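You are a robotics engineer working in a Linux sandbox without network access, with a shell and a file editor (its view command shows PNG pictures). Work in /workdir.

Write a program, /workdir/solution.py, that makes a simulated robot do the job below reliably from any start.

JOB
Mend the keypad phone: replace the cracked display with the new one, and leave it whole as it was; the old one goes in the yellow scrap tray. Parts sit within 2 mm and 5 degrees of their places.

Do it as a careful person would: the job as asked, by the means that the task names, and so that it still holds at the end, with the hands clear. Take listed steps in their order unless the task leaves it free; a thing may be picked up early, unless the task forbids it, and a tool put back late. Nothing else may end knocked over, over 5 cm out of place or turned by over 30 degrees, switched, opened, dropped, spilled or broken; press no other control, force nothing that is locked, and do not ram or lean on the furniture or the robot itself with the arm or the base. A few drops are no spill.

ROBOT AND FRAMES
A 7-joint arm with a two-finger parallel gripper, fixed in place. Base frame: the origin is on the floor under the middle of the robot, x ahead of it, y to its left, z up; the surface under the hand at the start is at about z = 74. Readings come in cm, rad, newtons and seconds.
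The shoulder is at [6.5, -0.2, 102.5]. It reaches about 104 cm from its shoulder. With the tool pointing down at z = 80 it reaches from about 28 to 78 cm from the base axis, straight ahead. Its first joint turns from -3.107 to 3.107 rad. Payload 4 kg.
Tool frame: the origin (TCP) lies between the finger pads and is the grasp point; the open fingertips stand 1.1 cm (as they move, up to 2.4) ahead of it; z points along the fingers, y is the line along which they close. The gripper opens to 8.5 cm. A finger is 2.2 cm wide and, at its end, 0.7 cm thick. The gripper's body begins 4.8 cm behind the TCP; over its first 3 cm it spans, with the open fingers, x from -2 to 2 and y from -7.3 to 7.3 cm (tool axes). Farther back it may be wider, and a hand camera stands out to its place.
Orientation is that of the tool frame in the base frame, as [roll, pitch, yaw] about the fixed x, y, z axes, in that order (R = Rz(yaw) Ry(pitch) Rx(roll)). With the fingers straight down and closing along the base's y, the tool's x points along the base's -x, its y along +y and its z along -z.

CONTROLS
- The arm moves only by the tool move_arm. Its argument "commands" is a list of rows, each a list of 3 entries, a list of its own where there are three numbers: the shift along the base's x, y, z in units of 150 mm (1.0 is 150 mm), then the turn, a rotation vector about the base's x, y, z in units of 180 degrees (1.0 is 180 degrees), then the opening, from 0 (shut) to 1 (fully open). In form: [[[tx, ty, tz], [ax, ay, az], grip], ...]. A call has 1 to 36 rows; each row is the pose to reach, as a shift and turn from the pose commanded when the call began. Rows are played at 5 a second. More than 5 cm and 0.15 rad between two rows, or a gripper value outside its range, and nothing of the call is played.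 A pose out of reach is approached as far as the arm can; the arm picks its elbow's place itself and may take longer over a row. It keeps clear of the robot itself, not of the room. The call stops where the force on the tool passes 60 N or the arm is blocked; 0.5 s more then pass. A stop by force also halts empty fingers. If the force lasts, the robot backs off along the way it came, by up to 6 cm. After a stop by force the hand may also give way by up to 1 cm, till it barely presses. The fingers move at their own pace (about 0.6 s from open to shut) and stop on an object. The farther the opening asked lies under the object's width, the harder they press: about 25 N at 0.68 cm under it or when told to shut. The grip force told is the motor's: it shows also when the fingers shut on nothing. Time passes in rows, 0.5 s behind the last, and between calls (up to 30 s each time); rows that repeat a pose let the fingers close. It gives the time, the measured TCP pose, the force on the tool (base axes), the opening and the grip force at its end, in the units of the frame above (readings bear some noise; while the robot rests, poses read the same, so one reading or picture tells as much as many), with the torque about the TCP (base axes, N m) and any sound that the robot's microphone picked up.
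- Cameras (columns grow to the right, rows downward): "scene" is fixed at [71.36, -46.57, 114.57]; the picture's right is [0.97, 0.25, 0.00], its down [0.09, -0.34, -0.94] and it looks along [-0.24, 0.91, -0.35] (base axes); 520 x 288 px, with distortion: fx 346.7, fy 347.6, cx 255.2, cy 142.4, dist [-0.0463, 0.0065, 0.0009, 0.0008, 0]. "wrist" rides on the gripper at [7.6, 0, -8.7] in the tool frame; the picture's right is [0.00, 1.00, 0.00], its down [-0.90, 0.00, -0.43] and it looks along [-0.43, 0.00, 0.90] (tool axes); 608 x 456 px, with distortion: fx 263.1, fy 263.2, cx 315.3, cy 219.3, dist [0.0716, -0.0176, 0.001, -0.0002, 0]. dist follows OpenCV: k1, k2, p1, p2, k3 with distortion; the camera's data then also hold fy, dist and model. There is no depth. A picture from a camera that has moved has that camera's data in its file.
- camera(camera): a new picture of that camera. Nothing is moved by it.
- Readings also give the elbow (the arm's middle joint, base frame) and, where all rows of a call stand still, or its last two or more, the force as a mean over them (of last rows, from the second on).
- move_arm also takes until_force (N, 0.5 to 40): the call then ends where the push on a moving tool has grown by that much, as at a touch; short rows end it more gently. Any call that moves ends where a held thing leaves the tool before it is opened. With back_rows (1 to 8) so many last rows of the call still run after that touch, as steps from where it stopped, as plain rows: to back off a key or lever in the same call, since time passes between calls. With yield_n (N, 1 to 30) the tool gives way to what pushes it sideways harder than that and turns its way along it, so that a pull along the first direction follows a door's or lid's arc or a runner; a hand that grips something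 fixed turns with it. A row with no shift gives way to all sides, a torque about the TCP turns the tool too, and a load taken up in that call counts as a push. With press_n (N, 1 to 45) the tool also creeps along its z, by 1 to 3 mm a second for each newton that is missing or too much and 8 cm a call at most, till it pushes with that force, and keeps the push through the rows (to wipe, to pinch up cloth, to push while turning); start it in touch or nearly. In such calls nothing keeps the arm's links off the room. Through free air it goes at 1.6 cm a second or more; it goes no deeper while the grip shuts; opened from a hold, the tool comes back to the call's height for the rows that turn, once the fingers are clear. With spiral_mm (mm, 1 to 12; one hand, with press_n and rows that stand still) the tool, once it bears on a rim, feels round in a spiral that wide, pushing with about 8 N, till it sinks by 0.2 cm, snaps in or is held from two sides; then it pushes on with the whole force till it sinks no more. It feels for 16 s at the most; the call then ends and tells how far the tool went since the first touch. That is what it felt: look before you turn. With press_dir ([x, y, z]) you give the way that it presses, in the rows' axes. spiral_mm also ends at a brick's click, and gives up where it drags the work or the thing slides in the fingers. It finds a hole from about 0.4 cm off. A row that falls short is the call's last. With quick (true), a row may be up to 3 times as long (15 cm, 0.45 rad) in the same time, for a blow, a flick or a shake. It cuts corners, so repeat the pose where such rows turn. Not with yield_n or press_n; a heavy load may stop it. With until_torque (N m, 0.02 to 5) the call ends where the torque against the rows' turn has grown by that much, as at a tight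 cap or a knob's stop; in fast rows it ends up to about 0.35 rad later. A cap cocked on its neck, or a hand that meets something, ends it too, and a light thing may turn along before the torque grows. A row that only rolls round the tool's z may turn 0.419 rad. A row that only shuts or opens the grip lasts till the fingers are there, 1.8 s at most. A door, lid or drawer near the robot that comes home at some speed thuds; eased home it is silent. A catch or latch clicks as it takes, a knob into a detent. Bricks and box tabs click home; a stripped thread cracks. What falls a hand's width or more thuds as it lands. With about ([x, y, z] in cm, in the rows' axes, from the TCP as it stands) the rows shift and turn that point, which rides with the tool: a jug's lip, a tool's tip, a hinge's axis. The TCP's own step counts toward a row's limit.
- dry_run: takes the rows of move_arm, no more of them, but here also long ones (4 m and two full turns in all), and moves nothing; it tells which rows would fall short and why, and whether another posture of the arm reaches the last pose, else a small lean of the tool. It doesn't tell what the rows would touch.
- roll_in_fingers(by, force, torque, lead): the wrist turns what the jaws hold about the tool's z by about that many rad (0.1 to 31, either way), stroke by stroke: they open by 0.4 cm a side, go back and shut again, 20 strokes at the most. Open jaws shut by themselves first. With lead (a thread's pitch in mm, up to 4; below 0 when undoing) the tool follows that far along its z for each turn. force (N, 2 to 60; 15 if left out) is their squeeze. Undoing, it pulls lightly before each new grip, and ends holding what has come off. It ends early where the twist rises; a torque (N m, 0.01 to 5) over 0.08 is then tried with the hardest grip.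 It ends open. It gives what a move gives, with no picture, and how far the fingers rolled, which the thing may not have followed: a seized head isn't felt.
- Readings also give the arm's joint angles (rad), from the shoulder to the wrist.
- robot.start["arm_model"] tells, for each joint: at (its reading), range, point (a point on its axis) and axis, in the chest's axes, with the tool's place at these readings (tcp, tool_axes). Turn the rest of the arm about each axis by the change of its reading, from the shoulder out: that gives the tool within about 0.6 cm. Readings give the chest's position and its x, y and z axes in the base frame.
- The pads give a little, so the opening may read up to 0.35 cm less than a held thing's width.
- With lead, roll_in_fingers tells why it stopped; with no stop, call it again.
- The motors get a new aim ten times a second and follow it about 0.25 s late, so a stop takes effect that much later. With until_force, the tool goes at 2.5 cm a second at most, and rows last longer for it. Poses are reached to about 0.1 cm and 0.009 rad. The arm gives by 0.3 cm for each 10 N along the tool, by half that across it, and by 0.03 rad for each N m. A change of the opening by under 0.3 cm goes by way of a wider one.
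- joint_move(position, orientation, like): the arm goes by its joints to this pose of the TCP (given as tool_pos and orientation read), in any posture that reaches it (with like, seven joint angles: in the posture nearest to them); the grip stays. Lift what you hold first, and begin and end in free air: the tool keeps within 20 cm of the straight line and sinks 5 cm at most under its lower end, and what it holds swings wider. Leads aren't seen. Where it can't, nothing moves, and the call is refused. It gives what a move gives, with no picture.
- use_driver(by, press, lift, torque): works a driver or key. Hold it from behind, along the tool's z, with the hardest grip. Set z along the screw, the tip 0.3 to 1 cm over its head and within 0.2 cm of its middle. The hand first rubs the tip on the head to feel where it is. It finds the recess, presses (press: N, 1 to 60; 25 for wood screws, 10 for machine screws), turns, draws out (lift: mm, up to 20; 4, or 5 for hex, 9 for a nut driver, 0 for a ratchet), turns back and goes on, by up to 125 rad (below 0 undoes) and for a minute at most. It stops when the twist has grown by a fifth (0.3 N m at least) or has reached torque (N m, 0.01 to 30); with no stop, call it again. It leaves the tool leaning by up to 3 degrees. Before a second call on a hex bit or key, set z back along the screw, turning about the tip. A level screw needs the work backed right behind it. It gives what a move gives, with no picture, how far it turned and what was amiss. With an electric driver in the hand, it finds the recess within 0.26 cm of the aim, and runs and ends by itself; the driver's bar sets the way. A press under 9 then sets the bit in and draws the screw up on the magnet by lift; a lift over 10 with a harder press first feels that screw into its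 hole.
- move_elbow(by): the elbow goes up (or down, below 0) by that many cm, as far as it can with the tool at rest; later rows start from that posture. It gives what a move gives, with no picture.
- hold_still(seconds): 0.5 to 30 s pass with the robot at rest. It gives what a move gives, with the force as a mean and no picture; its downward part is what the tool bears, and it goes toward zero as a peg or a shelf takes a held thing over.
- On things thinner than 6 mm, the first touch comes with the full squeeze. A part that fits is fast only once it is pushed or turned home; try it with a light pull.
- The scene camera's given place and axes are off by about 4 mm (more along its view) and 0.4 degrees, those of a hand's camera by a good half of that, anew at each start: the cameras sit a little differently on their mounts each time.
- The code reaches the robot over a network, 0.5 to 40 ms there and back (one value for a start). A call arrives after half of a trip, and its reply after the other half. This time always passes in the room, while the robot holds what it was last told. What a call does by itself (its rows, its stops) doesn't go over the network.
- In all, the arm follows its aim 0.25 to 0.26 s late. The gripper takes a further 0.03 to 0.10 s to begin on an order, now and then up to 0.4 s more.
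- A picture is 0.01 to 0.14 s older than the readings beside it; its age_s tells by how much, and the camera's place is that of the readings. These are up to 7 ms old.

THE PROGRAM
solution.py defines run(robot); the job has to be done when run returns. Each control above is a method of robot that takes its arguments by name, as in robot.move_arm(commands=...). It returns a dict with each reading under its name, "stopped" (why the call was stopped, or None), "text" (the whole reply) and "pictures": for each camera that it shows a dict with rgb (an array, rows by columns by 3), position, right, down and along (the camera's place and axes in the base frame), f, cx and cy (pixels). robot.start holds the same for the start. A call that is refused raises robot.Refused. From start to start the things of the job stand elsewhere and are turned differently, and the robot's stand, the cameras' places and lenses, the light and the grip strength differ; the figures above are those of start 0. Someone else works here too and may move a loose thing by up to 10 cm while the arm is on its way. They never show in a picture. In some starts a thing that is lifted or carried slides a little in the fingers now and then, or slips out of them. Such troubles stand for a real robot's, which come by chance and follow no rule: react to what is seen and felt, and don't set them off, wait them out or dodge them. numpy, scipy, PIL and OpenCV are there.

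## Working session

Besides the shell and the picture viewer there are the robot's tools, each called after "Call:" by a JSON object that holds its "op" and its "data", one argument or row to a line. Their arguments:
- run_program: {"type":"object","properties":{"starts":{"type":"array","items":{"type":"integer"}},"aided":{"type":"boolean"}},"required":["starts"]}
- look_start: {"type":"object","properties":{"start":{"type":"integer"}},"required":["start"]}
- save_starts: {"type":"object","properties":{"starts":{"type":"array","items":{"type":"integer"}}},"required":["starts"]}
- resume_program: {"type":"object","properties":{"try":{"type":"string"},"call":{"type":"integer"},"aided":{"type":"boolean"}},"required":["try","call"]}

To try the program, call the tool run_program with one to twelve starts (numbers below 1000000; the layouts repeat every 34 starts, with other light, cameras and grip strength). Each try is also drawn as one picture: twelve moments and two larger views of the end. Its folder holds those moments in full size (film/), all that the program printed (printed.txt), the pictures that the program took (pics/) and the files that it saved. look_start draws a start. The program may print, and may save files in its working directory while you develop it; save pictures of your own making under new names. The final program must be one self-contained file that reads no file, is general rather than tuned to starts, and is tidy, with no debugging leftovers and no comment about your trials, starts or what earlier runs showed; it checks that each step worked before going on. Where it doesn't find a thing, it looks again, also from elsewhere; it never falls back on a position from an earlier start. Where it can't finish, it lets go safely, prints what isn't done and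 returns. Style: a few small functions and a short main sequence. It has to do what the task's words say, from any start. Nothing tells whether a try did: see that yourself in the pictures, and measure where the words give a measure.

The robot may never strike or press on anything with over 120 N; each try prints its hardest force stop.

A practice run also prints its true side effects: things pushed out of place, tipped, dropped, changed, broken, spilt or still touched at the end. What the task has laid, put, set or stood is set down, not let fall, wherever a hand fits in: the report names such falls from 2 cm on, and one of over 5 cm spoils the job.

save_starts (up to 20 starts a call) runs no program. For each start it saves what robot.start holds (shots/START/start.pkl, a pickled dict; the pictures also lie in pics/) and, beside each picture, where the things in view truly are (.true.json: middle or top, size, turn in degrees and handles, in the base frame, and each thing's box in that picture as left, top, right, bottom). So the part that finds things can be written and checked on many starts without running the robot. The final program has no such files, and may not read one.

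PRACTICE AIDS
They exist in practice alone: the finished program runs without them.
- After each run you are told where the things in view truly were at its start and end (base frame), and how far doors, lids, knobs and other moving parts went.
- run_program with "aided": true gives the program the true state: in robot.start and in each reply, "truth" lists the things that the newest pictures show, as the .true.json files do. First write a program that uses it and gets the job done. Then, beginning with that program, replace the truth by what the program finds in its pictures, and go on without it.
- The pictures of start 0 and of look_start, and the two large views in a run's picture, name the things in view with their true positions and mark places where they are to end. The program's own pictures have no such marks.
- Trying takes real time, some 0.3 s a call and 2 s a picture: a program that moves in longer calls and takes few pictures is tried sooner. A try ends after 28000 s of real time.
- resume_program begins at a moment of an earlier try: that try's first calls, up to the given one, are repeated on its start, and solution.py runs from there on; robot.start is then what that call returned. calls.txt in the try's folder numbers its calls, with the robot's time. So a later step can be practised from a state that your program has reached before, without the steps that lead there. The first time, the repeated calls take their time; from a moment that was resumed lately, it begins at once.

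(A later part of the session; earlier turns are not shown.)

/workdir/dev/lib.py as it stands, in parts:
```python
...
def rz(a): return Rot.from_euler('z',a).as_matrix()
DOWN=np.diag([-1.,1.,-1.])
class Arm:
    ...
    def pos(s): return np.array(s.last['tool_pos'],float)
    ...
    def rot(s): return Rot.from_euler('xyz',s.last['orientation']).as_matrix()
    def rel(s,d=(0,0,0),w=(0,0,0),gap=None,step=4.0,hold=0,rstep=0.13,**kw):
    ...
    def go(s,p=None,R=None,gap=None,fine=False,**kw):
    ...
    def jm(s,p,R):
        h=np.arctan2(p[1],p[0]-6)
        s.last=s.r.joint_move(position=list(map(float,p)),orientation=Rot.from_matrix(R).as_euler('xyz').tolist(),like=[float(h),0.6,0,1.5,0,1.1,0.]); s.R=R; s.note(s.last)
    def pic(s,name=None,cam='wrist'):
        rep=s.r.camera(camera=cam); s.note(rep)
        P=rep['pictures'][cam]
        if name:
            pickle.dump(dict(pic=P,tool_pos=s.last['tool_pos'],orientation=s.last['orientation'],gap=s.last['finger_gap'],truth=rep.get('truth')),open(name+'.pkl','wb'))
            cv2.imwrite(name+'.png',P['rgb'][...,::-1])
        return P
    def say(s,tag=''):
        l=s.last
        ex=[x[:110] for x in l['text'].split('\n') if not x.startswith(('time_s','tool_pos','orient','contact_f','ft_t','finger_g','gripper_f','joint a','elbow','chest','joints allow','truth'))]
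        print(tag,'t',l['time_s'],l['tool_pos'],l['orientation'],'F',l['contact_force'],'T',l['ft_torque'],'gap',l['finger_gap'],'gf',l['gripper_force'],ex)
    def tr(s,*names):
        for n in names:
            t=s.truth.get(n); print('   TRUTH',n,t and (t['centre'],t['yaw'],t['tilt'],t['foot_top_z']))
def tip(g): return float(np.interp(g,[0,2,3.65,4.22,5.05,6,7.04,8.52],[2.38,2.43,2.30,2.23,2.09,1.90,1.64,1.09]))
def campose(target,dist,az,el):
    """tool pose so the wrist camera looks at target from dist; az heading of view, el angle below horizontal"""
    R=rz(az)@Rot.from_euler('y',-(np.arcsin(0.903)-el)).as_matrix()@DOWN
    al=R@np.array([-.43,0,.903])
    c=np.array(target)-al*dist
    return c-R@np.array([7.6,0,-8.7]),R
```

View /workdir/pics/a.png

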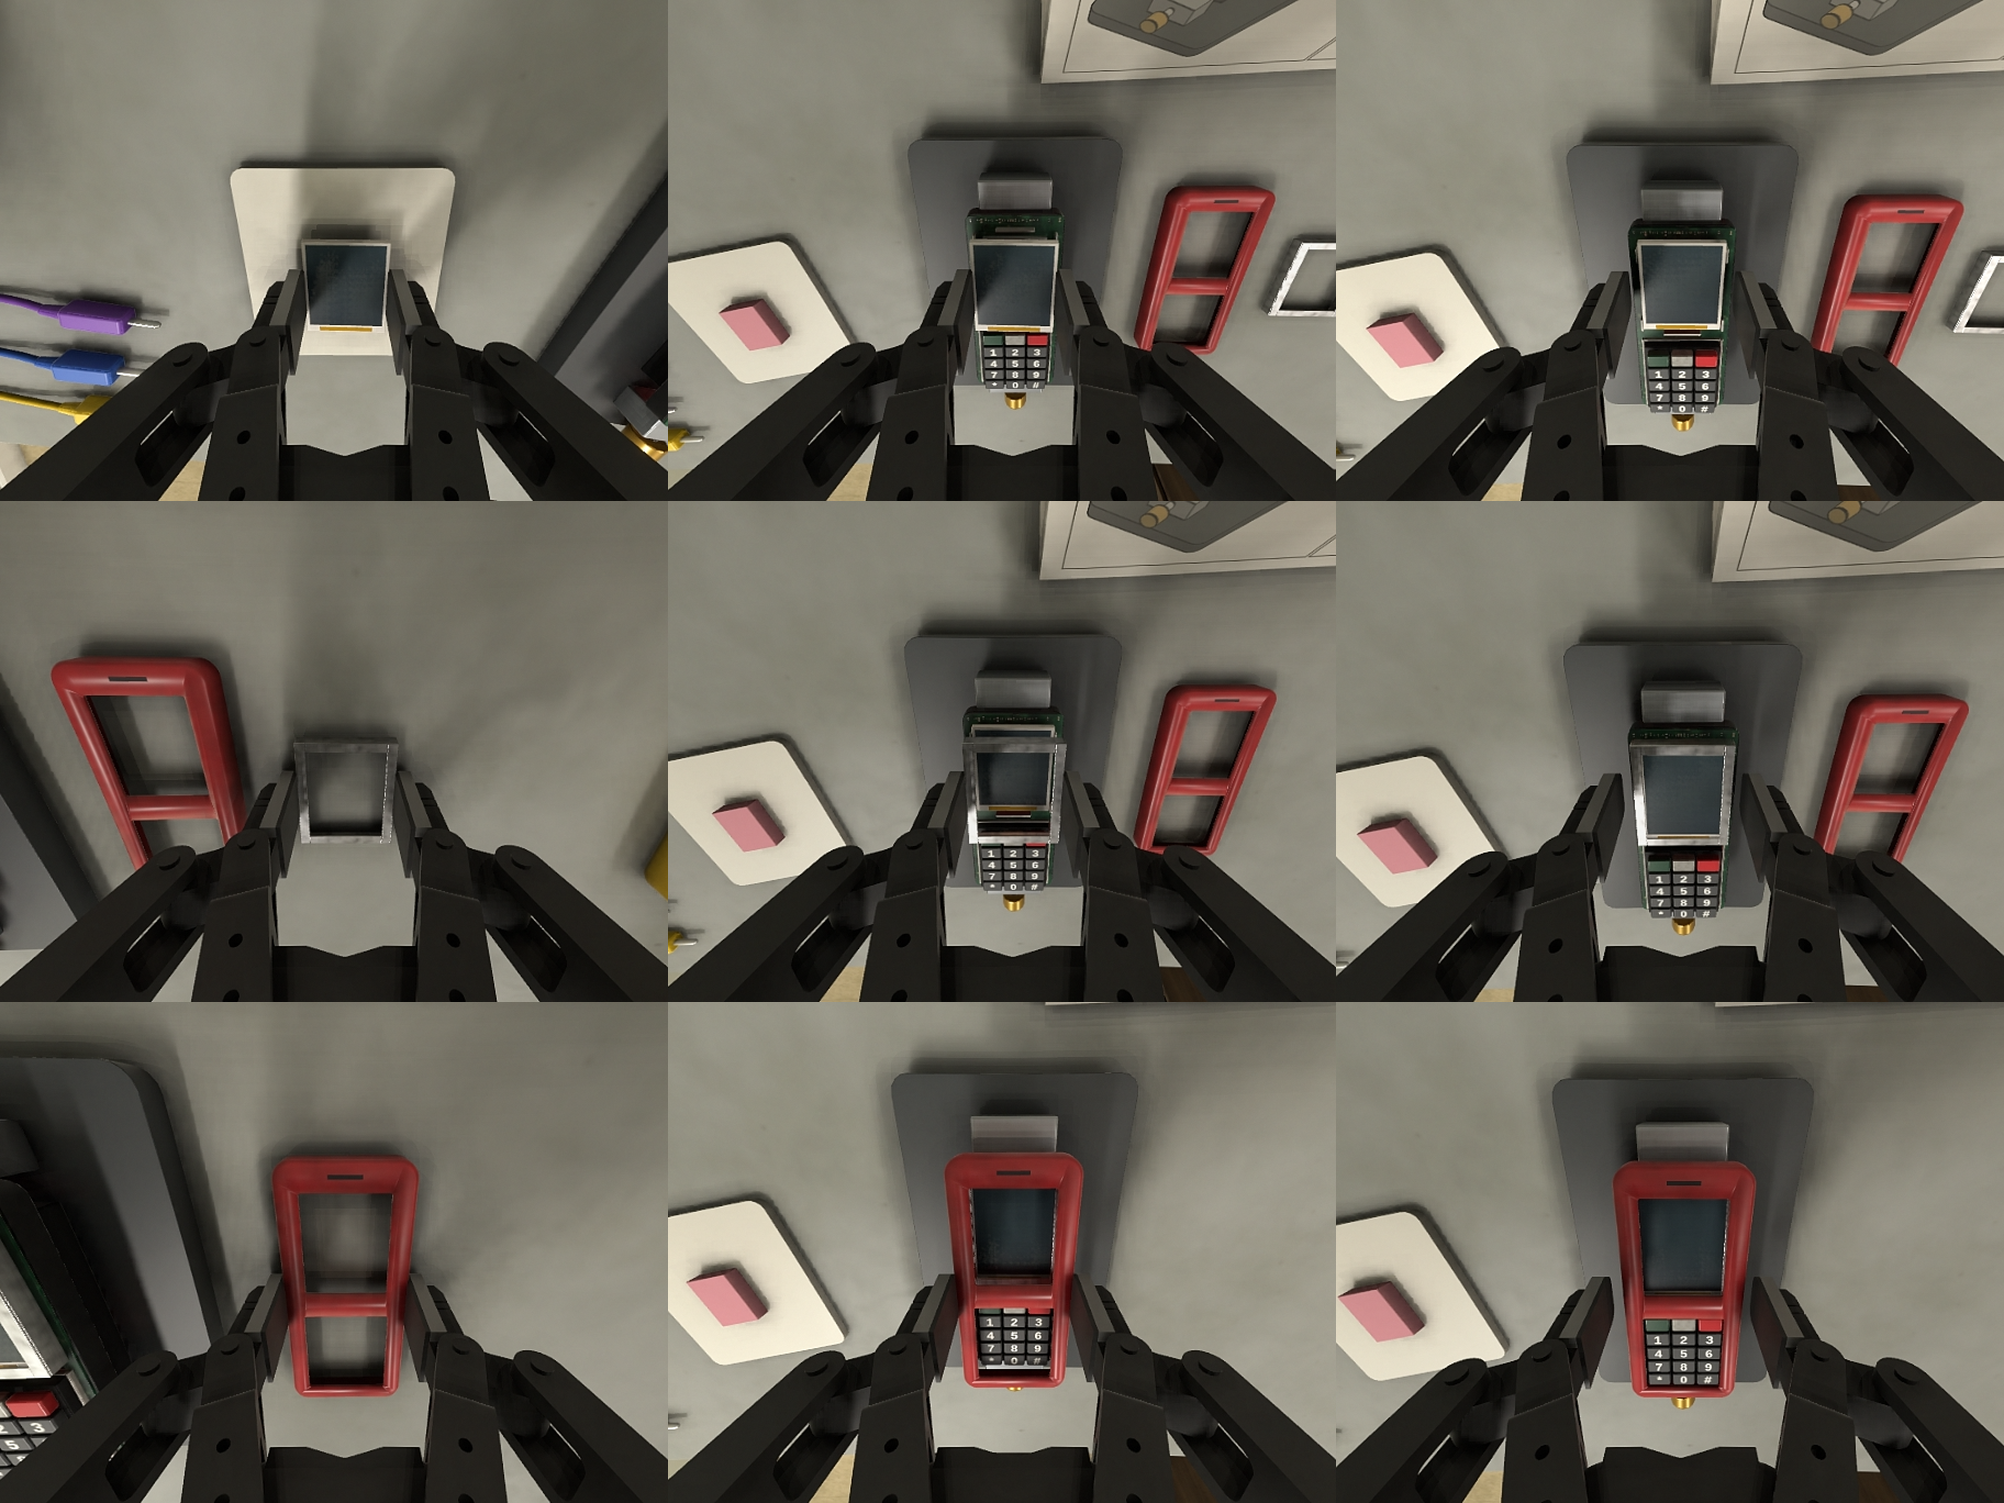

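```bash
cd /workdir; cat > dev/e5.py <<'E'
def run(robot):
    a=Arm(robot)
    ph=np.array([36.77,42.43,0]); F=rz(np.radians(-45))
    R=rz(np.radians(-135))@DOWN
    a.jm(ph+[0,0,90],R)
    rng=np.random.default_rng(0)
    def err(p): return p-a.pos, Rot.from_matrix(R@a.rot.T).as_rotvec()
    def show(tag,p):
        d,w=err(p); print(tag,np.round(d,2),np.round(w*1000),a.last['joint angles'])
    def rows(L):
        a.last=robot.move_arm(commands=[[(np.array(d)/15).tolist(),(np.array(w)/np.pi).tolist(),1.0] for d,w in L])
    for t in range(4):
        p=ph+[0,0,86]+rng.uniform(-2,2,3)
        a.go(p+[0,0,2],R); a.go(p,R); show('B first',p)
        for k in range(4):
            d,w=err(p); rows([(d+[0,0,.6],w),(d+[0,0,.6],w),(d+[0,0,.3],w),(d,w)]); show('  B',p)
    for t in range(4):
        p=ph+[0,0,86]+rng.uniform(-2,2,3)
        a.go(p+[0,0,2],R); a.go(p,R); show('A first',p)
        for k in range(6):
            d,w=err(p); rows([(d*.5,w*.5)]); show('  A',p)
    p=a.pos
    for k in range(12):
        rows([([0.03,0,0],[0,0,0])]); show('x step',p)
    for k in range(12):
        rows([([-0.03,0,0],[0,0,0])]); show('-x step',p)
    for k in range(3):
        a.last=robot.hold_still(seconds=2); show('still',p)
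E
cat dev/lib.py dev/e5.py > solution.py
```

```text
(no output)
```

Call:
{"op": "run_program", "data": {
  "starts": [7]
}}

```text
start 7: the program ran to its end; ended at 84 s after 84 calls; force stops 0; side effects: none; picture: runs/008_start7/film.png
truly, at the start (base frame, cm): new display middle [22.9, 51.9, 75.5], turned -33.0 degrees; phone keypad middle [34.8, 40.5, 78.1], turned -45.0 degrees; display retainer middle [38.5, 44.1, 77.9], turned -45.0 degrees; red front shell middle [36.8, 42.4, 77.9], turned -45.0 degrees; cracked display middle [38.5, 44.1, 78.0], turned -45.0 degrees; scrap top [64.3, 14.9, 74.4], turned -45.0 degrees; yellow scrap tray middle [64.3, 14.9, 75.2], turned -45.0 degrees; clamped keypad phone middle [36.7, 42.4, 76.0], turned -45.0 degrees; repair leaflet middle [67.0, 41.6, 87.3], turned -44.0 degrees
truly, at the end (base frame, cm): new display middle [22.9, 51.9, 75.5], turned -33.0 degrees; phone keypad middle [34.8, 40.5, 78.1], turned -45.0 degrees; red front shell middle [36.8, 42.4, 77.9], turned -45.0 degrees; cracked display middle [38.5, 44.1, 78.0], turned -45.0 degrees; scrap top [64.3, 14.9, 74.4], turned -45.0 degrees; clamped keypad phone middle [36.7, 42.4, 76.0], turned -45.0 degrees; display rest middle [22.9, 51.9, 74.6], turned -33.0 degrees; purple test plug middle [11.9, 56.4, 74.5], turned 45.0 degrees; blue test plug middle [9.0, 54.4, 74.6], turned 45.0 degrees; repair leaflet middle [67.0, 41.6, 87.3], turned -44.0 degrees; yellow test plug middle [6.8, 51.5, 74.6], turned 45.0 degrees; test speaker middle [13.4, 69.3, 78.5], turned -45.0 degrees; stock carton of wick middle [48.7, 79.3, 78.2], turned -47.0 degrees; yellow scrap tray middle [64.3, 14.9, 75.2], turned -45.0 degrees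; stock carton of fuses middle [44.0, 83.9, 77.3], turned -41.0 degrees
  0.   -0.01] [-1.  3.  0.] [1.026, 0.672, 0.087, 1.508, -0.063, 0.96, -0.136]
x step [-0.01  0.    0.  ] [-1.  3.  0.] [1.026, 0.672, 0.087, 1.508, -0.063, 0.96, -0.136]
x step [-0.09 -0.01 -0.13] [-1.  3.  0.] [1.025, 0.672, 0.087, 1.506, -0.063, 0.963, -0.134]
x step [-0.08 -0.02 -0.13] [-1.  3.  0.] [1.025, 0.672, 0.087, 1.506, -0.063, 0.963, -0.134]
x step [-0.08 -0.02 -0.13] [-1.  3.  0.] [1.025, 0.672, 0.087, 1.506, -0.063, 0.963, -0.134]
x step [-0.22  0.   -0.12] [-1.  3.  0.] [1.023, 0.672, 0.087, 1.503, -0.063, 0.965, -0.133]
x step [-0.21  0.   -0.12] [-1.  3.  0.] [1.023, 0.672, 0.087, 1.503, -0.063, 0.965, -0.133]
x step [-0.21  0.   -0.12] [-1.  3.  0.] [1.023, 0.672, 0.087, 1.504, -0.063, 0.965, -0.133]
x step [-0.21  0.   -0.12] [-1.  3.  0.] [1.023, 0.672, 0.087, 1.504, -0.063, 0.965, -0.133]
x step [-0.21  0.   -0.12] [-1.  3.  0.] [1.023, 0.672, 0.087, 1.504, -0.063, 0.965, -0.133]
x step [-0.32  0.02 -0.14] [-1.  3.  0.] [1.021, 0.674, 0.087, 1.501, -0.063, 0.967, -0.131]
x step [-0.31  0.02 -0.13] [-1.  3.  0.] [1.021, 0.674, 0.087, 1.501, -0.063, 0.967, -0.131]
-x step [-0.31  0.02 -0.13] [-1.  3.  0.] [1.021, 0.674, 0.087, 1.501, -0.063, 0.967, -0.131]
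-x step [-0.31  0.02 -0.13] [-1.  3.  0.] [1.021, 0.674, 0.087, 1.501, -0.063, 0.967, -0.131]
-x step [-0.31  0.02 -0.13] [-1.  3.  0.] [1.021, 0.674, 0.087, 1.501, -0.063, 0.967, -0.131]
-x step [-0.31  0.02 -0.13] [-1.  3.  0.] [1.021, 0.674, 0.087, 1.501, -0.063, 0.967, -0.131]
-x step [-0.31  0.02 -0.13] [-1.  3.  0.] [1.021, 0.674, 0.087, 1.501, -0.063, 0.967, -0.131]
-x step [-0.3   0.03 -0.03] [-1.  3.  0.] [1.021, 0.675, 0.086, 1.503, -0.063, 0.963, -0.131]
-x step [-0.2   0.01 -0.01] [-1.  3.  0.] [1.023, 0.674, 0.086, 1.504, -0.063, 0.962, -0.133]
-x step [-0.21  0.01 -0.02] [-1.  3.  0.] [1.023, 0.674, 0.086, 1.504, -0.063, 0.962, -0.133]
-x step [-0.09  0.01 -0.13] [-1.  3.  0.] [1.025, 0.67, 0.086, 1.506, -0.063, 0.963, -0.134]
-x step [-0.1   0.02 -0.12] [-1.  3.  0.] [1.025, 0.672, 0.086, 1.506, -0.063, 0.963, -0.134]
-x step [-0.1   0.02 -0.12] [-1.  3.  0.] [1.025, 0.672, 0.086, 1.506, -0.063, 0.963, -0.134]
-x step [ 0.   -0.02 -0.13] [-1.  3.  0.] [1.026, 0.67, 0.086, 1.508, -0.063, 0.963, -0.136]
still [-0.01 -0.01 -0.13] [-1.  3.  0.] [1.026, 0.67, 0.086, 1.508, -0.063, 0.963, -0.136]
still [-0.01 -0.01 -0.13] [-1.  3.  0.] [1.026, 0.67, 0.086, 1.508, -0.063, 0.963, -0.136]
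still [-0.01 -0.01 -0.13] [-1.  3.  0.] [1.026, 0.67, 0.086, 1.508, -0.063, 0.963, -0.136]
```

```bash
cd /workdir; cat runs/008_start7/printed.txt | head -60
```

```text
B first [0.05 0.02 0.01] [-3. -3. -4.] [0.972, 0.703, 0.086, 1.536, -0.073, 0.906, -0.073]
  B [-0.07  0.12 -0.04] [-1. -1. -2.] [0.97, 0.703, 0.086, 1.534, -0.072, 0.908, -0.073]
  B [-0.06  0.04  0.11] [10.  3.  3.] [0.979, 0.709, 0.093, 1.527, -0.066, 0.915, -0.089]
  B [ 0.08 -0.08  0.01] [-0.  3.  3.] [0.979, 0.703, 0.087, 1.536, -0.068, 0.904, -0.087]
  B [-0.03 -0.    0.03] [ 0. -5. -6.] [0.967, 0.707, 0.08, 1.529, -0.072, 0.913, -0.072]
B first [-0.05 -0.02 -0.03] [ 0. -3. -2.] [1.03, 0.665, 0.079, 1.477, -0.061, 1.004, -0.148]
  B [-0.03  0.04  0.05] [ 2. -4. -2.] [1.03, 0.665, 0.079, 1.478, -0.059, 1.004, -0.148]
  B [-0.01 -0.05  0.03] [ 3.  5. -2.] [1.037, 0.663, 0.082, 1.482, -0.052, 0.998, -0.157]
  B [-0.    0.01  0.12] [-3.  0.  3.] [1.03, 0.661, 0.077, 1.487, -0.059, 0.991, -0.155]
  B [ 0.01 -0.03 -0.16] [-4.  2.  3.] [1.03, 0.658, 0.077, 1.484, -0.058, 0.998, -0.155]
B first [-0.06  0.03  0.03] [-3.  0. -7.] [0.997, 0.702, 0.093, 1.459, -0.073, 0.981, -0.093]
  B [ 0.08 -0.04  0.  ] [-3.  0.  2.] [1.0, 0.702, 0.093, 1.461, -0.075, 0.981, -0.103]
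  B [ 0.03 -0.06 -0.03] [ 6. -1.  2.] [1.002, 0.707, 0.094, 1.449, -0.07, 0.995, -0.108]
  B [-0.01  0.07  0.03] [-3.  0.  1.] [0.995, 0.702, 0.091, 1.461, -0.073, 0.981, -0.103]
  B [0.11 0.03 0.09] [-1. -1. -7.] [0.995, 0.703, 0.087, 1.463, -0.07, 0.979, -0.098]
B first [ 0.08 -0.09  0.  ] [4. 4. 1.] [0.984, 0.754, 0.089, 1.435, -0.07, 0.958, -0.096]
  B [0.01 0.06 0.02] [-5. -5.  1.] [0.972, 0.752, 0.082, 1.438, -0.077, 0.953, -0.084]
  B [-0.03 -0.04  0.14] [6. 5. 1.] [0.983, 0.757, 0.089, 1.431, -0.066, 0.958, -0.096]
  B [ 0.02 -0.02 -0.09] [-1. -1. -6.] [0.974, 0.752, 0.08, 1.436, -0.07, 0.956, -0.084]
  B [ 0.01 -0.04 -0.06] [-1. -1.  3.] [0.974, 0.752, 0.082, 1.435, -0.072, 0.956, -0.091]
A first [-0.13 -0.05  0.02] [ 6. -1. -8.] [0.944, 0.667, 0.079, 1.503, -0.054, 0.979, -0.059]
  A [-0.15 -0.05  0.05] [-3.  1.  1.] [0.941, 0.663, 0.077, 1.511, -0.059, 0.967, -0.063]
  A [-0.06 -0.04  0.04] [-3.  1.  1.] [0.942, 0.661, 0.077, 1.513, -0.059, 0.967, -0.065]
  A [-0.04  0.05  0.02] [5. 0. 1.] [0.946, 0.663, 0.08, 1.508, -0.056, 0.976, -0.068]
  A [ 0.05 -0.08  0.04] [5. 0. 1.] [0.949, 0.665, 0.08, 1.506, -0.056, 0.977, -0.072]
  A [-0.08  0.05 -0.07] [-3.  1. -7.] [0.939, 0.658, 0.073, 1.515, -0.058, 0.967, -0.056]
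  A [ 0.06  0.04 -0.05] [-4.  2.  1.] [0.944, 0.658, 0.077, 1.518, -0.059, 0.965, -0.066]
A first [ 0.   -0.12  0.08] [ 5. -2.  1.] [1.037, 0.698, 0.098, 1.47, -0.075, 0.983, -0.136]
  A [-0.01 -0.02 -0.03] [-5. -3. -7.] [1.03, 0.691, 0.093, 1.482, -0.077, 0.97, -0.122]
  A [-0.01 -0.03  0.08] [-5. -3.  1.] [1.031, 0.691, 0.094, 1.484, -0.079, 0.969, -0.131]
  A [ 0.04 -0.05 -0.07] [3. 6. 1.] [1.044, 0.693, 0.101, 1.478, -0.068, 0.976, -0.141]
  A [-0.01  0.08 -0.06] [ 5. -2.  1.] [1.033, 0.693, 0.098, 1.477, -0.075, 0.981, -0.134]
  A [0.01 0.05 0.12] [-3. -3.  1.] [1.031, 0.693, 0.094, 1.484, -0.077, 0.969, -0.131]
  A [-0.01 -0.01 -0.09] [-6. -2.  1.] [1.03, 0.689, 0.094, 1.482, -0.077, 0.97, -0.131]
A first [-0.1  -0.06  0.19] [ 2. -2.  2.] [1.004, 0.707, 0.091, 1.539, -0.073, 0.904, -0.105]
  A [-0.13  0.    0.04] [ 2. -2.  2.] [1.002, 0.703, 0.091, 1.539, -0.073, 0.906, -0.105]
  A [-0.01 -0.02  0.07] [ 2. -2.  2.] [1.004, 0.702, 0.091, 1.541, -0.073, 0.904, -0.106]
  A [-0.01 -0.01 -0.09] [ 2. -2.  2.] [1.004, 0.7, 0.091, 1.541, -0.073, 0.908, -0.106]
  A [-0.01  0.   -0.09] [ 2. -2.  2.] [1.004, 0.7, 0.091, 1.541, -0.073, 0.908, -0.106]
  A [-0.02  0.03  0.03] [-6. -2. -8.] [0.998, 0.696, 0.084, 1.552, -0.075, 0.894, -0.094]
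  A [-0.    0.06  0.06] [-5.  7.  1.] [1.007, 0.695, 0.091, 1.559, -0.072, 0.883, -0.108]
A first [-0.17 -0.02 -0.01] [ 3. -4.  1.] [1.021, 0.677, 0.087, 1.492, -0.066, 0.981, -0.133]
  A [-0.1  -0.04 -0.  ] [ 2. -2.  1.] [1.023, 0.675, 0.087, 1.496, -0.066, 0.977, -0.134]
  A [ 0.04 -0.05 -0.01] [ 2. -2.  1.] [1.025, 0.674, 0.087, 1.497, -0.066, 0.976, -0.136]
  A [ 0.01 -0.05  0.06] [ 2. -3. -8.] [1.023, 0.675, 0.084, 1.499, -0.065, 0.974, -0.129]
  A [-0.04 -0.06 -0.03] [-4.  3.  0.] [1.025, 0.67, 0.087, 1.506, -0.063, 0.963, -0.134]
  A [-0.03 -0.05  0.12] [-1.  3.  0.] [1.025, 0.674, 0.087, 1.506, -0.063, 0.962, -0.134]
  A [ 0.04 -0.04  0.14] [-1.  3.  0.] [1.026, 0.672, 0.087, 1.508, -0.063, 0.96, -0.136]
x step [-0.01  0.   -0.01] [-1.  3.  0.] [1.026, 0.672, 0.087, 1.508, -0.063, 0.96, -0.136]
x step [-0.01  0.    0.  ] [-1.  3.  0.] [1.026, 0.672, 0.087, 1.508, -0.063, 0.96, -0.136]
x step [-0.09 -0.01 -0.13] [-1.  3.  0.] [1.025, 0.672, 0.087, 1.506, -0.063, 0.963, -0.134]
x step [-0.08 -0.02 -0.13] [-1.  3.  0.] [1.025, 0.672, 0.087, 1.506, -0.063, 0.963, -0.134]
x step [-0.08 -0.02 -0.13] [-1.  3.  0.] [1.025, 0.672, 0.087, 1.506, -0.063, 0.963, -0.134]
x step [-0.22  0.   -0.12] [-1.  3.  0.] [1.023, 0.672, 0.087, 1.503, -0.063, 0.965, -0.133]
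x step [-0.21  0.   -0.12] [-1.  3.  0.] [1.023, 0.672, 0.087, 1.503, -0.063, 0.965, -0.133]
x step [-0.21  0.   -0.12] [-1.  3.  0.] [1.023, 0.672, 0.087, 1.504, -0.063, 0.965, -0.133]
x step [-0.21  0.   -0.12] [-1.  3.  0.] [1.023, 0.672, 0.087, 1.504, -0.063, 0.965, -0.133]
x step [-0.21  0.   -0.12] [-1.  3.  0.] [1.023, 0.672, 0.087, 1.504, -0.063, 0.965, -0.133]
x step [-0.32  0.02 -0.14] [-1.  3.  0.] [1.021, 0.674, 0.087, 1.501, -0.063, 0.967, -0.131]
x step [-0.31  0.02 -0.13] [-1.  3.  0.] [1.021, 0.674, 0.087, 1.501, -0.063, 0.967, -0.131]
```

```bash
cd /workdir; cat > dev/e6.py <<'E'
def run(robot):
    a=Arm(robot)
    T=a.truth
    F=rz(np.radians(-45))
    R=rz(np.radians(-135))@DOWN
    ph=np.array(T['red front shell']['centre']); ph[2]=0
    a.jm(ph+[0,0,90],R); a.pic('first')
    def views(c,tag,L):
        for i,(yaw,el,dist) in enumerate(L):
            p,Rv=campose(c,dist,np.radians(-135+yaw),np.radians(el))
            p[2]=max(p[2],c[2]+2.6,81 if abs(yaw)>1 else 0)
            a.go(p,Rv,hold=1); a.pic(f'{tag}_{i}')
        a.go(np.r_[c[:2],86],R)
    L=[(0,64.5,22),(0,64.5,15),(0,90,13),(0,45,15),(45,64.5,16),(90,64.5,16),(90,45,15),(90,88,13),(-45,64.5,16),(-80,64.5,16)]
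    L2=[(0,64.5,15),(0,90,11),(0,45,15),(90,64.5,15),(90,45,15),(90,90,11),(-60,64.5,16)]
    def take(name,y,w,z,tag):
        a.go(ph+F@[0,y,z+tip(w)+1.5],R,gap=w+1.0)
        a.go(ph+F@[0,y,z+tip(w)],R,step=0.5); a.pic(tag+'_open')
        a.rel(gap=0,hold=4); a.say(tag+' grip'); a.pic(tag+'_grip'); a.tr(name)
        a.rel([0,0,2.5],step=.3); a.say('up'); a.pic(tag+'_up'); a.tr(name)
    def put(name,x,y,z,w,tag):
        a.go(ph+F@[x,y,a.pos[2]],R); a.go(ph+F@[x,y,z+tip(w)+0.9],R); a.pic(tag+'_over')
        a.rel([0,0,-1.5],step=0.1,until_force=3)
        a.rel(gap=w+1,hold=3); a.say(tag+' open'); a.pic(tag+'_put'); a.tr(name)
        a.go(ph+F@[x,y,84],R,gap=8.5)
    views(ph+[0,0,78.2],'closed',L)
    take('red front shell',0,5.0,77.42,'sh')
    put('red front shell',11,0,74.1,5.0,'sh')
    views(ph+F@[11,0,75],'shell',L2)
    views(ph+F@[0,1,78.2],'ret',L2)
    take('display retainer',2.4,4.2,77.72,'rt')
    put('display retainer',19,0,74.1,4.2,'rt')
    views(ph+F@[19,0,74.6],'retainer',L2)
    views(ph+F@[0,1,78.2],'old',L2)
    take('cracked display',2.4,3.6,77.72,'od')
    put('cracked display',39,0,74.4,3.6,'od')
    a.go(ph+F@[39,0,90],R); a.pic('tray')
    views(ph+F@[0,1,78.2],'bare',L2)
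    views(np.array(T['new display']['centre']),'new',L2)
E
cat dev/lib.py dev/e6.py > solution.py
```

```text
(no output)
```

Call:
{"op": "run_program", "data": {
  "starts": [14],
  "aided": true
}}

```text
start 14: the program ran to its end; ended at 198 s after 157 calls; force stops 0; side effects: none; picture: runs/009_start14/film.png
truly, at the start (base frame, cm): new display middle [30.5, 56.2, 75.5], turned -44.0 degrees; phone keypad middle [38.3, 44.0, 78.1], turned -45.0 degrees; red front shell middle [40.3, 46.0, 77.9], turned -45.0 degrees; cracked display middle [42.0, 47.7, 78.0], turned -45.0 degrees; scrap top [67.9, 18.4, 74.4], turned -45.0 degrees; clamped keypad phone middle [40.2, 45.9, 76.0], turned -45.0 degrees; display rest middle [30.5, 56.2, 74.6], turned -44.0 degrees
truly, at the end (base frame, cm): new display middle [30.5, 56.2, 75.5], turned -44.0 degrees; phone keypad middle [38.3, 44.0, 78.1], turned -45.0 degrees; display retainer middle [53.8, 32.5, 74.3], turned -45.0 degrees; red front shell middle [47.9, 38.2, 74.6], turned -45.0 degrees; cracked display middle [67.9, 18.3, 74.6], turned -45.0 degrees; scrap top [67.9, 18.4, 74.4], turned -45.0 degrees; display rest middle [30.5, 56.2, 74.6], turned -44.0 degrees; clamped keypad phone middle [40.2, 45.9, 76.0], turned -45.0 degrees; purple test plug middle [15.5, 59.9, 74.5], turned 45.0 degrees; blue test plug middle [12.5, 57.9, 74.6], turned 45.0 degrees; test speaker middle [17.0, 72.8, 78.5], turned -45.0 degrees; stock carton of wick middle [52.2, 82.8, 78.2], turned -47.0 degrees; stock carton of fuses middle [47.6, 87.5, 77.3], turned -41.0 degrees; bench multimeter middle [14.5, 90.2, 78.2], turned -45.0 degrees; stock carton of swabs middle [42.9, 92.1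, 79.2], turned -44.0 degrees; repair leaflet middle [72.1, 48.4, 87.3], turned -42.0 degrees
sh grip t 34.2 [40.3, 45.95, 79.45] [-3.14, 0.007, 0.784] F [0.4, -0.2, 0.1] T [0.0, -0.01, 0.01] gap 5.06 gf 23.1 ['mean force: [0.12, 0.16, 0.19]']
   TRUTH red front shell ([40.3, 46.0, 77.9], -45.0, 0, [77.3, 78.4])
up t 36.5 [40.3, 45.99, 81.97] [-3.14, 0.007, 0.784] F [-0.8, 0.8, -0.9] T [0.02, -0.01, -0.03] gap 5.06 gf 23.7 ['heard: pop']
   TRUTH red front shell ([40.3, 46.0, 80.4], -45.0, 0, [79.8, 81.0])
sh open t 43.3 [47.93, 38.18, 76.17] [-3.141, 0.005, 0.789] F [-0.7, 0.2, 0.2] T [0.01, 0.0, -0.03] gap 6.04 gf 0.1 ['mean force: [0.22, 0.08, 0.02]']
   TRUTH red front shell ([47.9, 38.2, 74.6], -45.0, 0, [74.0, 75.1])
rt grip t 87.3 [42.0, 47.68, 79.96] [3.138, 0.0, 0.787] F [2.9, 1.6, 0.3] T [0.02, 0.0, 0.01] gap 4.16 gf 24.0 ['mean force: [1.61, 0.92, -0.03]']
   TRUTH display retainer ([42.0, 47.7, 77.9], -45.0, 0, [77.6, 78.3])
up t 89.6 [41.9, 47.7, 82.42] [3.138, 0.002, 0.787] F [0.6, 0.3, 0.5] T [-0.01, 0.02, -0.02] gap 4.16 gf 24.5 ['heard: pop']
   TRUTH display retainer ([41.9, 47.7, 80.4], -45.0, 0, [80.1, 80.7])
rt open t 98.1 [53.79, 32.53, 76.36] [-3.138, 0.002, 0.784] F [-0.4, 0.0, 0.3] T [0.0, 0.0, -0.01] gap 5.21 gf 0.1 ['mean force: [-0.04, 0.08, 0.21]']
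   TRUTH display retainer ([53.8, 32.5, 74.3], -45.0, 0, [74.0, 74.7])
od grip t 142.6 [41.96, 47.67, 80.01] [-3.14, 0.0, 0.787] F [0.3, -0.9, 0.2] T [-0.02, -0.03, 0.01] gap 3.59 gf 23.1 ['mean force: [0.3, -0.52, 0.0]']
   TRUTH cracked display ([42.0, 47.7, 78.0], -45.0, 0, [77.8, 78.2])
up t 145.0 [41.89, 47.64, 82.56] [-3.14, -0.002, 0.789] F [0.6, -0.7, 0.1] T [-0.03, -0.01, -0.02] gap 3.59 gf 23.7 []
   TRUTH cracked display ([41.9, 47.7, 80.6], -45.0, 0, [80.4, 80.7])
od open t 154.5 [67.9, 18.26, 76.68] [3.142, 0.004, 0.782] F [-0.2, -0.4, -0.5] T [0.04, -0.01, -0.04] gap 4.61 gf 0.1 ['mean force: [-0.09, 0.07, 0.13]']
   TRUTH cracked display ([67.9, 18.3, 74.6], -45.0, 0, [74.4, 74.7])
```

```bash
cd /workdir; cat > dev/vis.py <<'E'
import numpy as np, cv2, pickle
from scipy.spatial.transform import Rotation as Rot
from scipy.optimize import least_squares
def rz(a): return Rot.from_euler('z',a).as_matrix()
def load(f): return pickle.load(open(f,'rb'))
def campose(P,corr):
    Rc=np.array([P['right'],P['down'],P['along']]).T
    u,_,v=np.linalg.svd(Rc); Rc=u@v
    return np.array(P['position'])+Rc@corr[:3],Rc@Rot.from_rotvec(corr[3:]).as_matrix()
def project(P,X,corr=np.zeros(6)):
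    c,Rc=campose(P,corr); q=(X-c)@Rc
    x,y=q[...,0]/q[...,2],q[...,1]/q[...,2]; k1,k2,p1,p2,k3=P['dist']; r=x*x+y*y; g=1+r*(k1+r*(k2+r*k3))
    return np.stack([P['f']*(x*g+2*p1*x*y+p2*(r+2*x*x))+P['cx'],P['fy']*(y*g+p1*(r+2*y*y)+2*p2*x*y)+P['cy']],-1)
def grid(o,F,w,h,res):
    xs=(np.arange(int(round(w/res))+1))*res-w/2; ys=h/2-(np.arange(int(round(h/res))+1))*res
    return o+xs[None,:,None]*F[:,0]+ys[:,None,None]*F[:,1]
def rect(P,G,corr=np.zeros(6),img=None):
    uv=project(P,G,corr).astype(np.float32)
    return cv2.remap(P['rgb'] if img is None else img,uv[...,0],uv[...,1],cv2.INTER_CUBIC)
def featcal(Ps,o,F):
    """hand-eye from the key digits"""
    corr=np.zeros(6); z=78.5
    for it in range(3):
        G=grid(o+F@[0,-2.9,z],F,5,6,0.02)
        ims=[cv2.cvtColor(rect(P,G,corr),cv2.COLOR_RGB2GRAY) for P in Ps]
        obs=[];X=[]
        for j,(kx,ky) in enumerate([(x,y) for x in(-1.1,0,1.1) for y in(-2.0,-2.8,-3.6,-4.4)]):
            cx,cy=int((kx+2.5)/.02),int((3-(ky+2.9))/.02); X.append(G[cy,cx])
            t=ims[1][cy-16:cy+17,cx-18:cx+19]
            for i,im in enumerate(ims):
                m=20 if it==0 else 6
                s=cv2.matchTemplate(im[cy-16-m:cy+17+m,cx-18-m:cx+19+m],t,cv2.TM_CCOEFF_NORMED)
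                _,v,_,(a,b)=cv2.minMaxLoc(s)
                if v<.8 or min(a,b)==0 or max(a,b)==2*m: continue
                pk=lambda l,c,r:(l-r)/2/(l+r-2*c)
                dx=a-m+pk(*s[b,a-1:a+2]); dy=b-m+pk(*s[b-1:b+2,a])
                obs.append((i,j,project(Ps[i],G[cy,cx]+F@[dx*.02,-dy*.02,0],corr)))
        X=np.array(X)
        def res(p):
            Y=np.c_[p[7:].reshape(-1,2),np.full(len(X),p[6])]
            U=[project(P,Y,p[:6]) for P in Ps]
            return np.concatenate([U[i][j]-uv for i,j,uv in obs])
        r=least_squares(res,np.r_[corr,z,X[:,:2].ravel()],loss='soft_l1',f_scale=.3)
        corr,z=r.x[:6],r.x[6]
    e=res(r.x).reshape(-1,2); I=np.array([o[0] for o in obs])
    return corr,z,r.x[7:].reshape(-1,2),[(int((I==i).sum()),e[I==i].mean(0).round(2).tolist()) for i in range(len(Ps)) if (I==i).any()],np.sqrt((e**2).mean())
E
cat > dev/m1.py <<'E'
from vis import *
np.set_printoptions(precision=4,suppress=True)
D='../runs/009_start14/'
Ps=[load(D+f'closed_{i}.pkl')['pic'] for i in range(10)]
F=rz(-np.pi/4); o=np.array([40.305,45.962,0])
corr,z,X,e,rms=featcal(Ps,o,F); print(corr,z,e,rms); print((X-o[:2])@F[:2,:2])
np.save('corr14.npy',corr)
for f in ['closed_%d'%i for i in range(10)]+['sh_grip','od_up']:
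    d=load(D+f+'.pkl'); R=Rot.from_euler('xyz',d['orientation']).as_matrix(); c,Rc=campose(d['pic'],np.zeros(6))
    print(R.T@(c-d['tool_pos']),Rot.from_matrix(R.T@Rc).as_rotvec(),d['pic']['age_s'])
E
cd dev; python3 m1.py
```

```text
[-0.2115 -0.143  -0.131   0.0008  0.0023 -0.0051] 78.57325031582378 [(12, [-0.01, 0.04]), (12, [-0.33, 0.09]), (12, [0.22, -0.21]), (12, [-0.11, 0.0]), (12, [0.29, -0.13]), (12, [0.18, -0.06]), (12, [-0.17, -0.03]), (12, [-0.19, 0.19]), (12, [0.0, -0.02]), (12, [0.12, 0.14])] 0.16440523056349265
[[-1.1185 -2.008 ]
 [-1.1171 -2.8026]
 [-1.1214 -3.6106]
 [-1.1224 -4.4011]
 [-0.018  -2.0105]
 [-0.018  -2.805 ]
 [-0.0186 -3.6036]
 [-0.0199 -4.3974]
 [ 1.0841 -2.0083]
 [ 1.0755 -2.8058]
 [ 1.0776 -3.6041]
 [ 1.077  -4.4026]]
[ 7.69    0.1244 -8.7556] [-0.3469 -0.3485  1.542 ] 0.046
[ 7.6793  0.1669 -8.7403] [-0.3479 -0.349   1.5415] 0.034
[ 7.6863  0.1144 -8.7273] [-0.3483 -0.3484  1.5431] 0.041
[ 7.6444  0.1375 -8.8038] [-0.3485 -0.3478  1.5421] 0.035
[ 7.5537  0.1395 -8.8018] [-0.3477 -0.3479  1.5425] 0.043
[ 7.4238  0.107  -8.7372] [-0.3478 -0.3484  1.5421] 0.051
[ 7.4461  0.1248 -8.7026] [-0.3497 -0.3492  1.5424] 0.029
[ 7.5003  0.1299 -8.7897] [-0.349  -0.3475  1.5421] 0.028
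[ 7.7275  0.0161 -8.7546] [-0.3481 -0.3494  1.5419] 0.037
[ 7.7258 -0.0641 -8.7444] [-0.3484 -0.351   1.5429] 0.046
[ 7.6961  0.1237 -8.7543] [-0.3482 -0.3486  1.5427] 0.036
[ 7.6892  0.1056 -8.7448] [-0.3486 -0.35    1.5425] 0.049
```

```bash
cd /workdir/dev; python3 - <<'E'
s=open('vis.py').read()
s=s.replace('''def load(f): return pickle.load(open(f,'rb'))''','''M0=np.array([[0,1,0],[-.9029,0,-.43],[-.43,0,.9029]]).T; m0=np.array([7.56,0,-8.75])
def load(f):
    d=pickle.load(open(f,'rb')); R=Rot.from_euler('xyz',d['orientation']).as_matrix(); P=d['pic']
    P['position']=np.array(d['tool_pos'])+R@m0; P['right'],P['down'],P['along']=(R@M0).T
    return d''')
open('vis.py','w').write(s)
E
sed -i '/^for f in/,$d' m1.py; python3 m1.py | head -1
cat > m2.py <<'E'
from vis import *
import sys
D='../runs/009_start14/'; corr=np.load('corr14.npy')
F=rz(-np.pi/4); o=np.array([40.305,45.962,0])
def panel(name,c,w,h,res=0.0125,Fr=F):
    P=load(D+name+'.pkl')['pic']; G=grid(o+F@np.array(c,float),Fr,w,h,res); im=np.ascontiguousarray(rect(P,G,corr)[...,::-1])
    im=(255*(im/255.)**.7).astype(np.uint8)
    H,W=im.shape[:2]
    for k in range(-200,200):
        x=int(round((k*.1+w/2)/res)); y=int(round((h/2-k*.1)/res)); L=14 if k%5==0 else 6
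        if 0<=x<W: cv2.line(im,(x,0),(x,L),(0,255,255)); cv2.line(im,(x,H//2-L//2),(x,H//2+L//2),(0,255,255))
        if 0<=y<H: cv2.line(im,(0,y),(L,y),(0,255,255)); cv2.line(im,(W//2-L//2,y),(W//2+L//2,y),(0,255,255))
        if k%10==0:
            cv2.putText(im,str(k//10),(x-4,28),0,.45,(0,255,255)); cv2.putText(im,str(k//10),(16,y+4),0,.45,(0,255,255))
    cv2.putText(im,name,(30,H-8),0,.5,(255,255,0))
    return im
if __name__=='__main__':
    cv2.imwrite('../pics/a.png',np.hstack([panel('closed_2',(0,0,78.4),6,13),panel('ret_1',(0,0,78.28),6,13),panel('old_1',(0,0,78.16),6,13),panel('bare_1',(0,0,78.0),6,13)]))
E
python3 m2.py
```

```text
[-0.1583 -0.1403 -0.1611  0.0035 -0.0005  0.0045] 78.49184158056198 [(12, [0.02, -0.07]), (12, [0.29, -0.1]), (12, [-0.18, 0.17]), (12, [0.19, 0.07]), (12, [-0.27, 0.21]), (12, [-0.04, 0.11]), (12, [-0.03, -0.05]), (12, [0.23, -0.2]), (12, [-0.1, -0.09]), (12, [-0.06, -0.04])] 0.15890577147521354
```

View /workdir/pics/a.png

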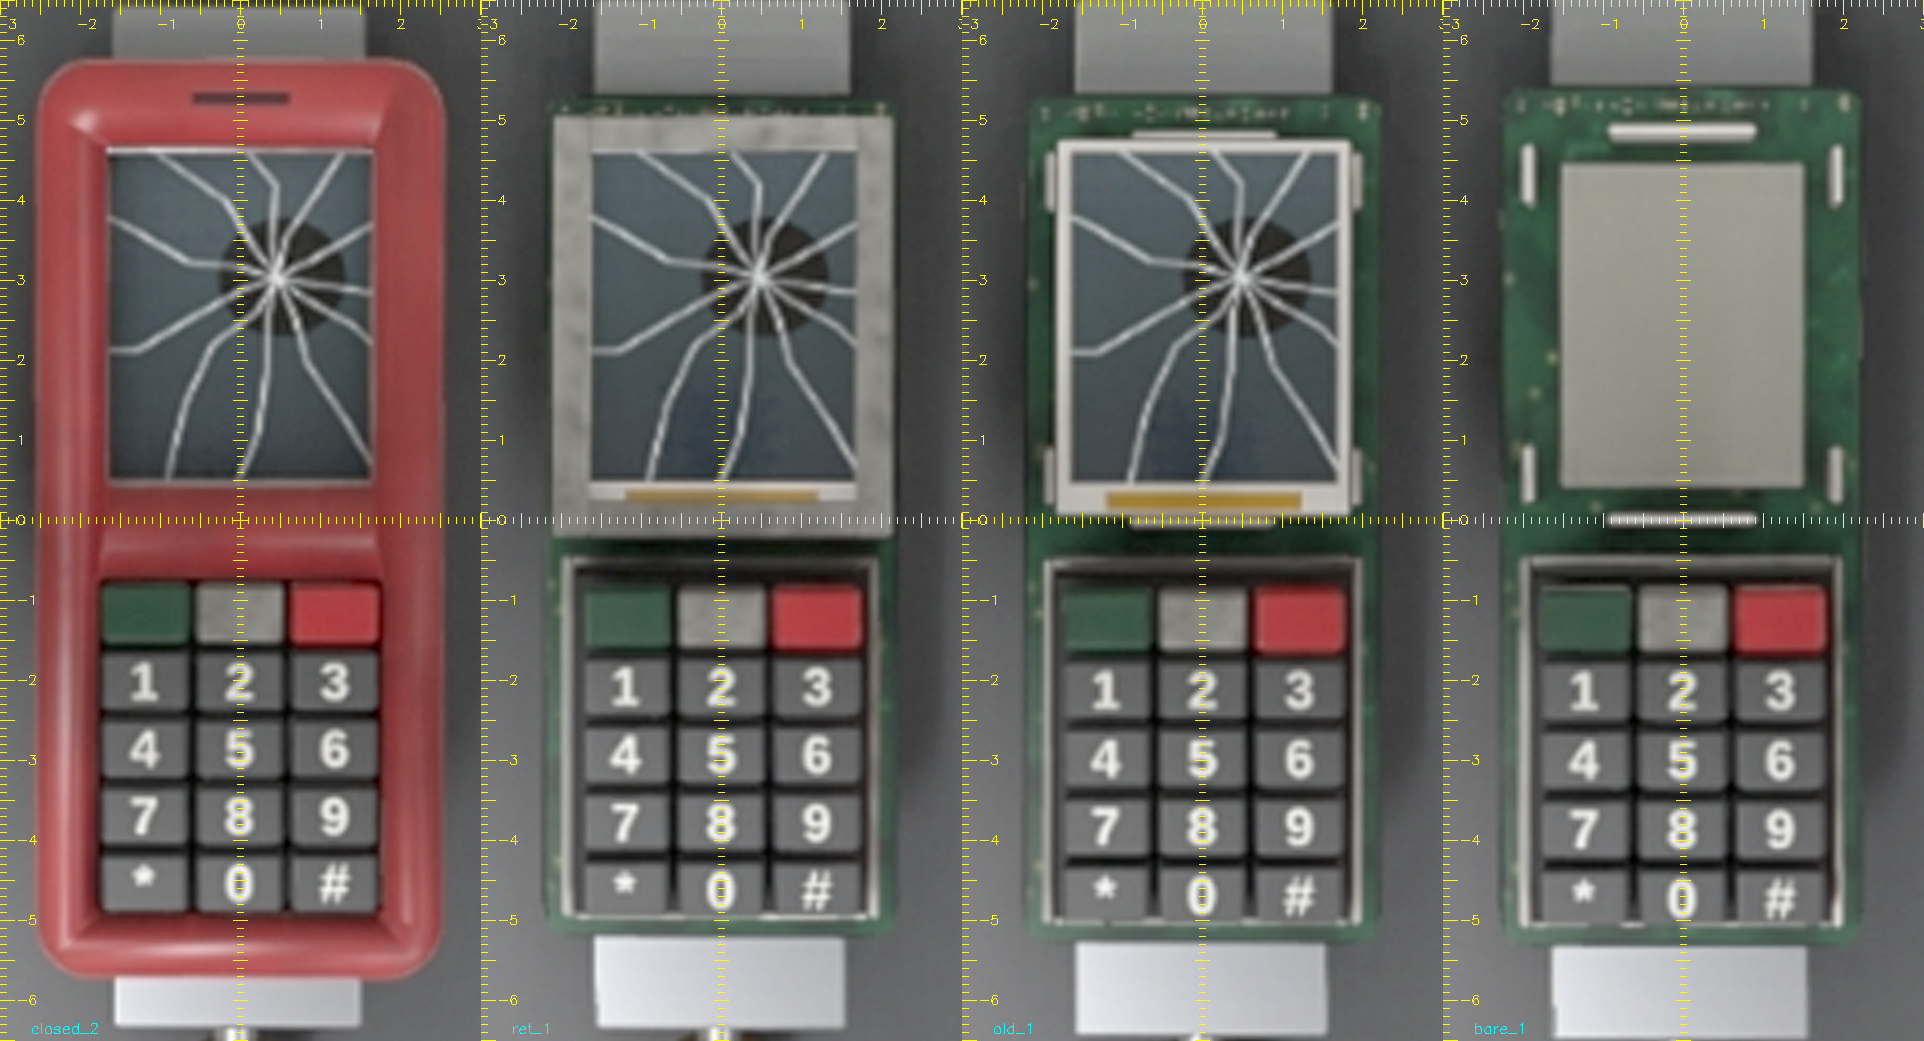

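```bash
cd /workdir/dev; cat > m3.py <<'E'
from m2 import *
nd=F.T@(np.array([30.5,56.2,0])-o)
a=np.hstack([panel(f'retainer_{i}',(19.05,0.05,74.67),6.5,7,.02) for i in (0,1,2,3,4,6)])
b=np.hstack([panel(f'new_{i}',(nd[0],nd[1],75.63),6.5,7,.02) for i in (0,1,2,3,4,6)])
c=np.hstack([panel(f'shell_{i}',(10.9,0,75.1),6.5,13,.02) for i in (0,1,2,3,4,6)])
cv2.imwrite('../pics/a.png',np.vstack([a,b,c]))
E
python3 m3.py
```

```text
(no output)
```

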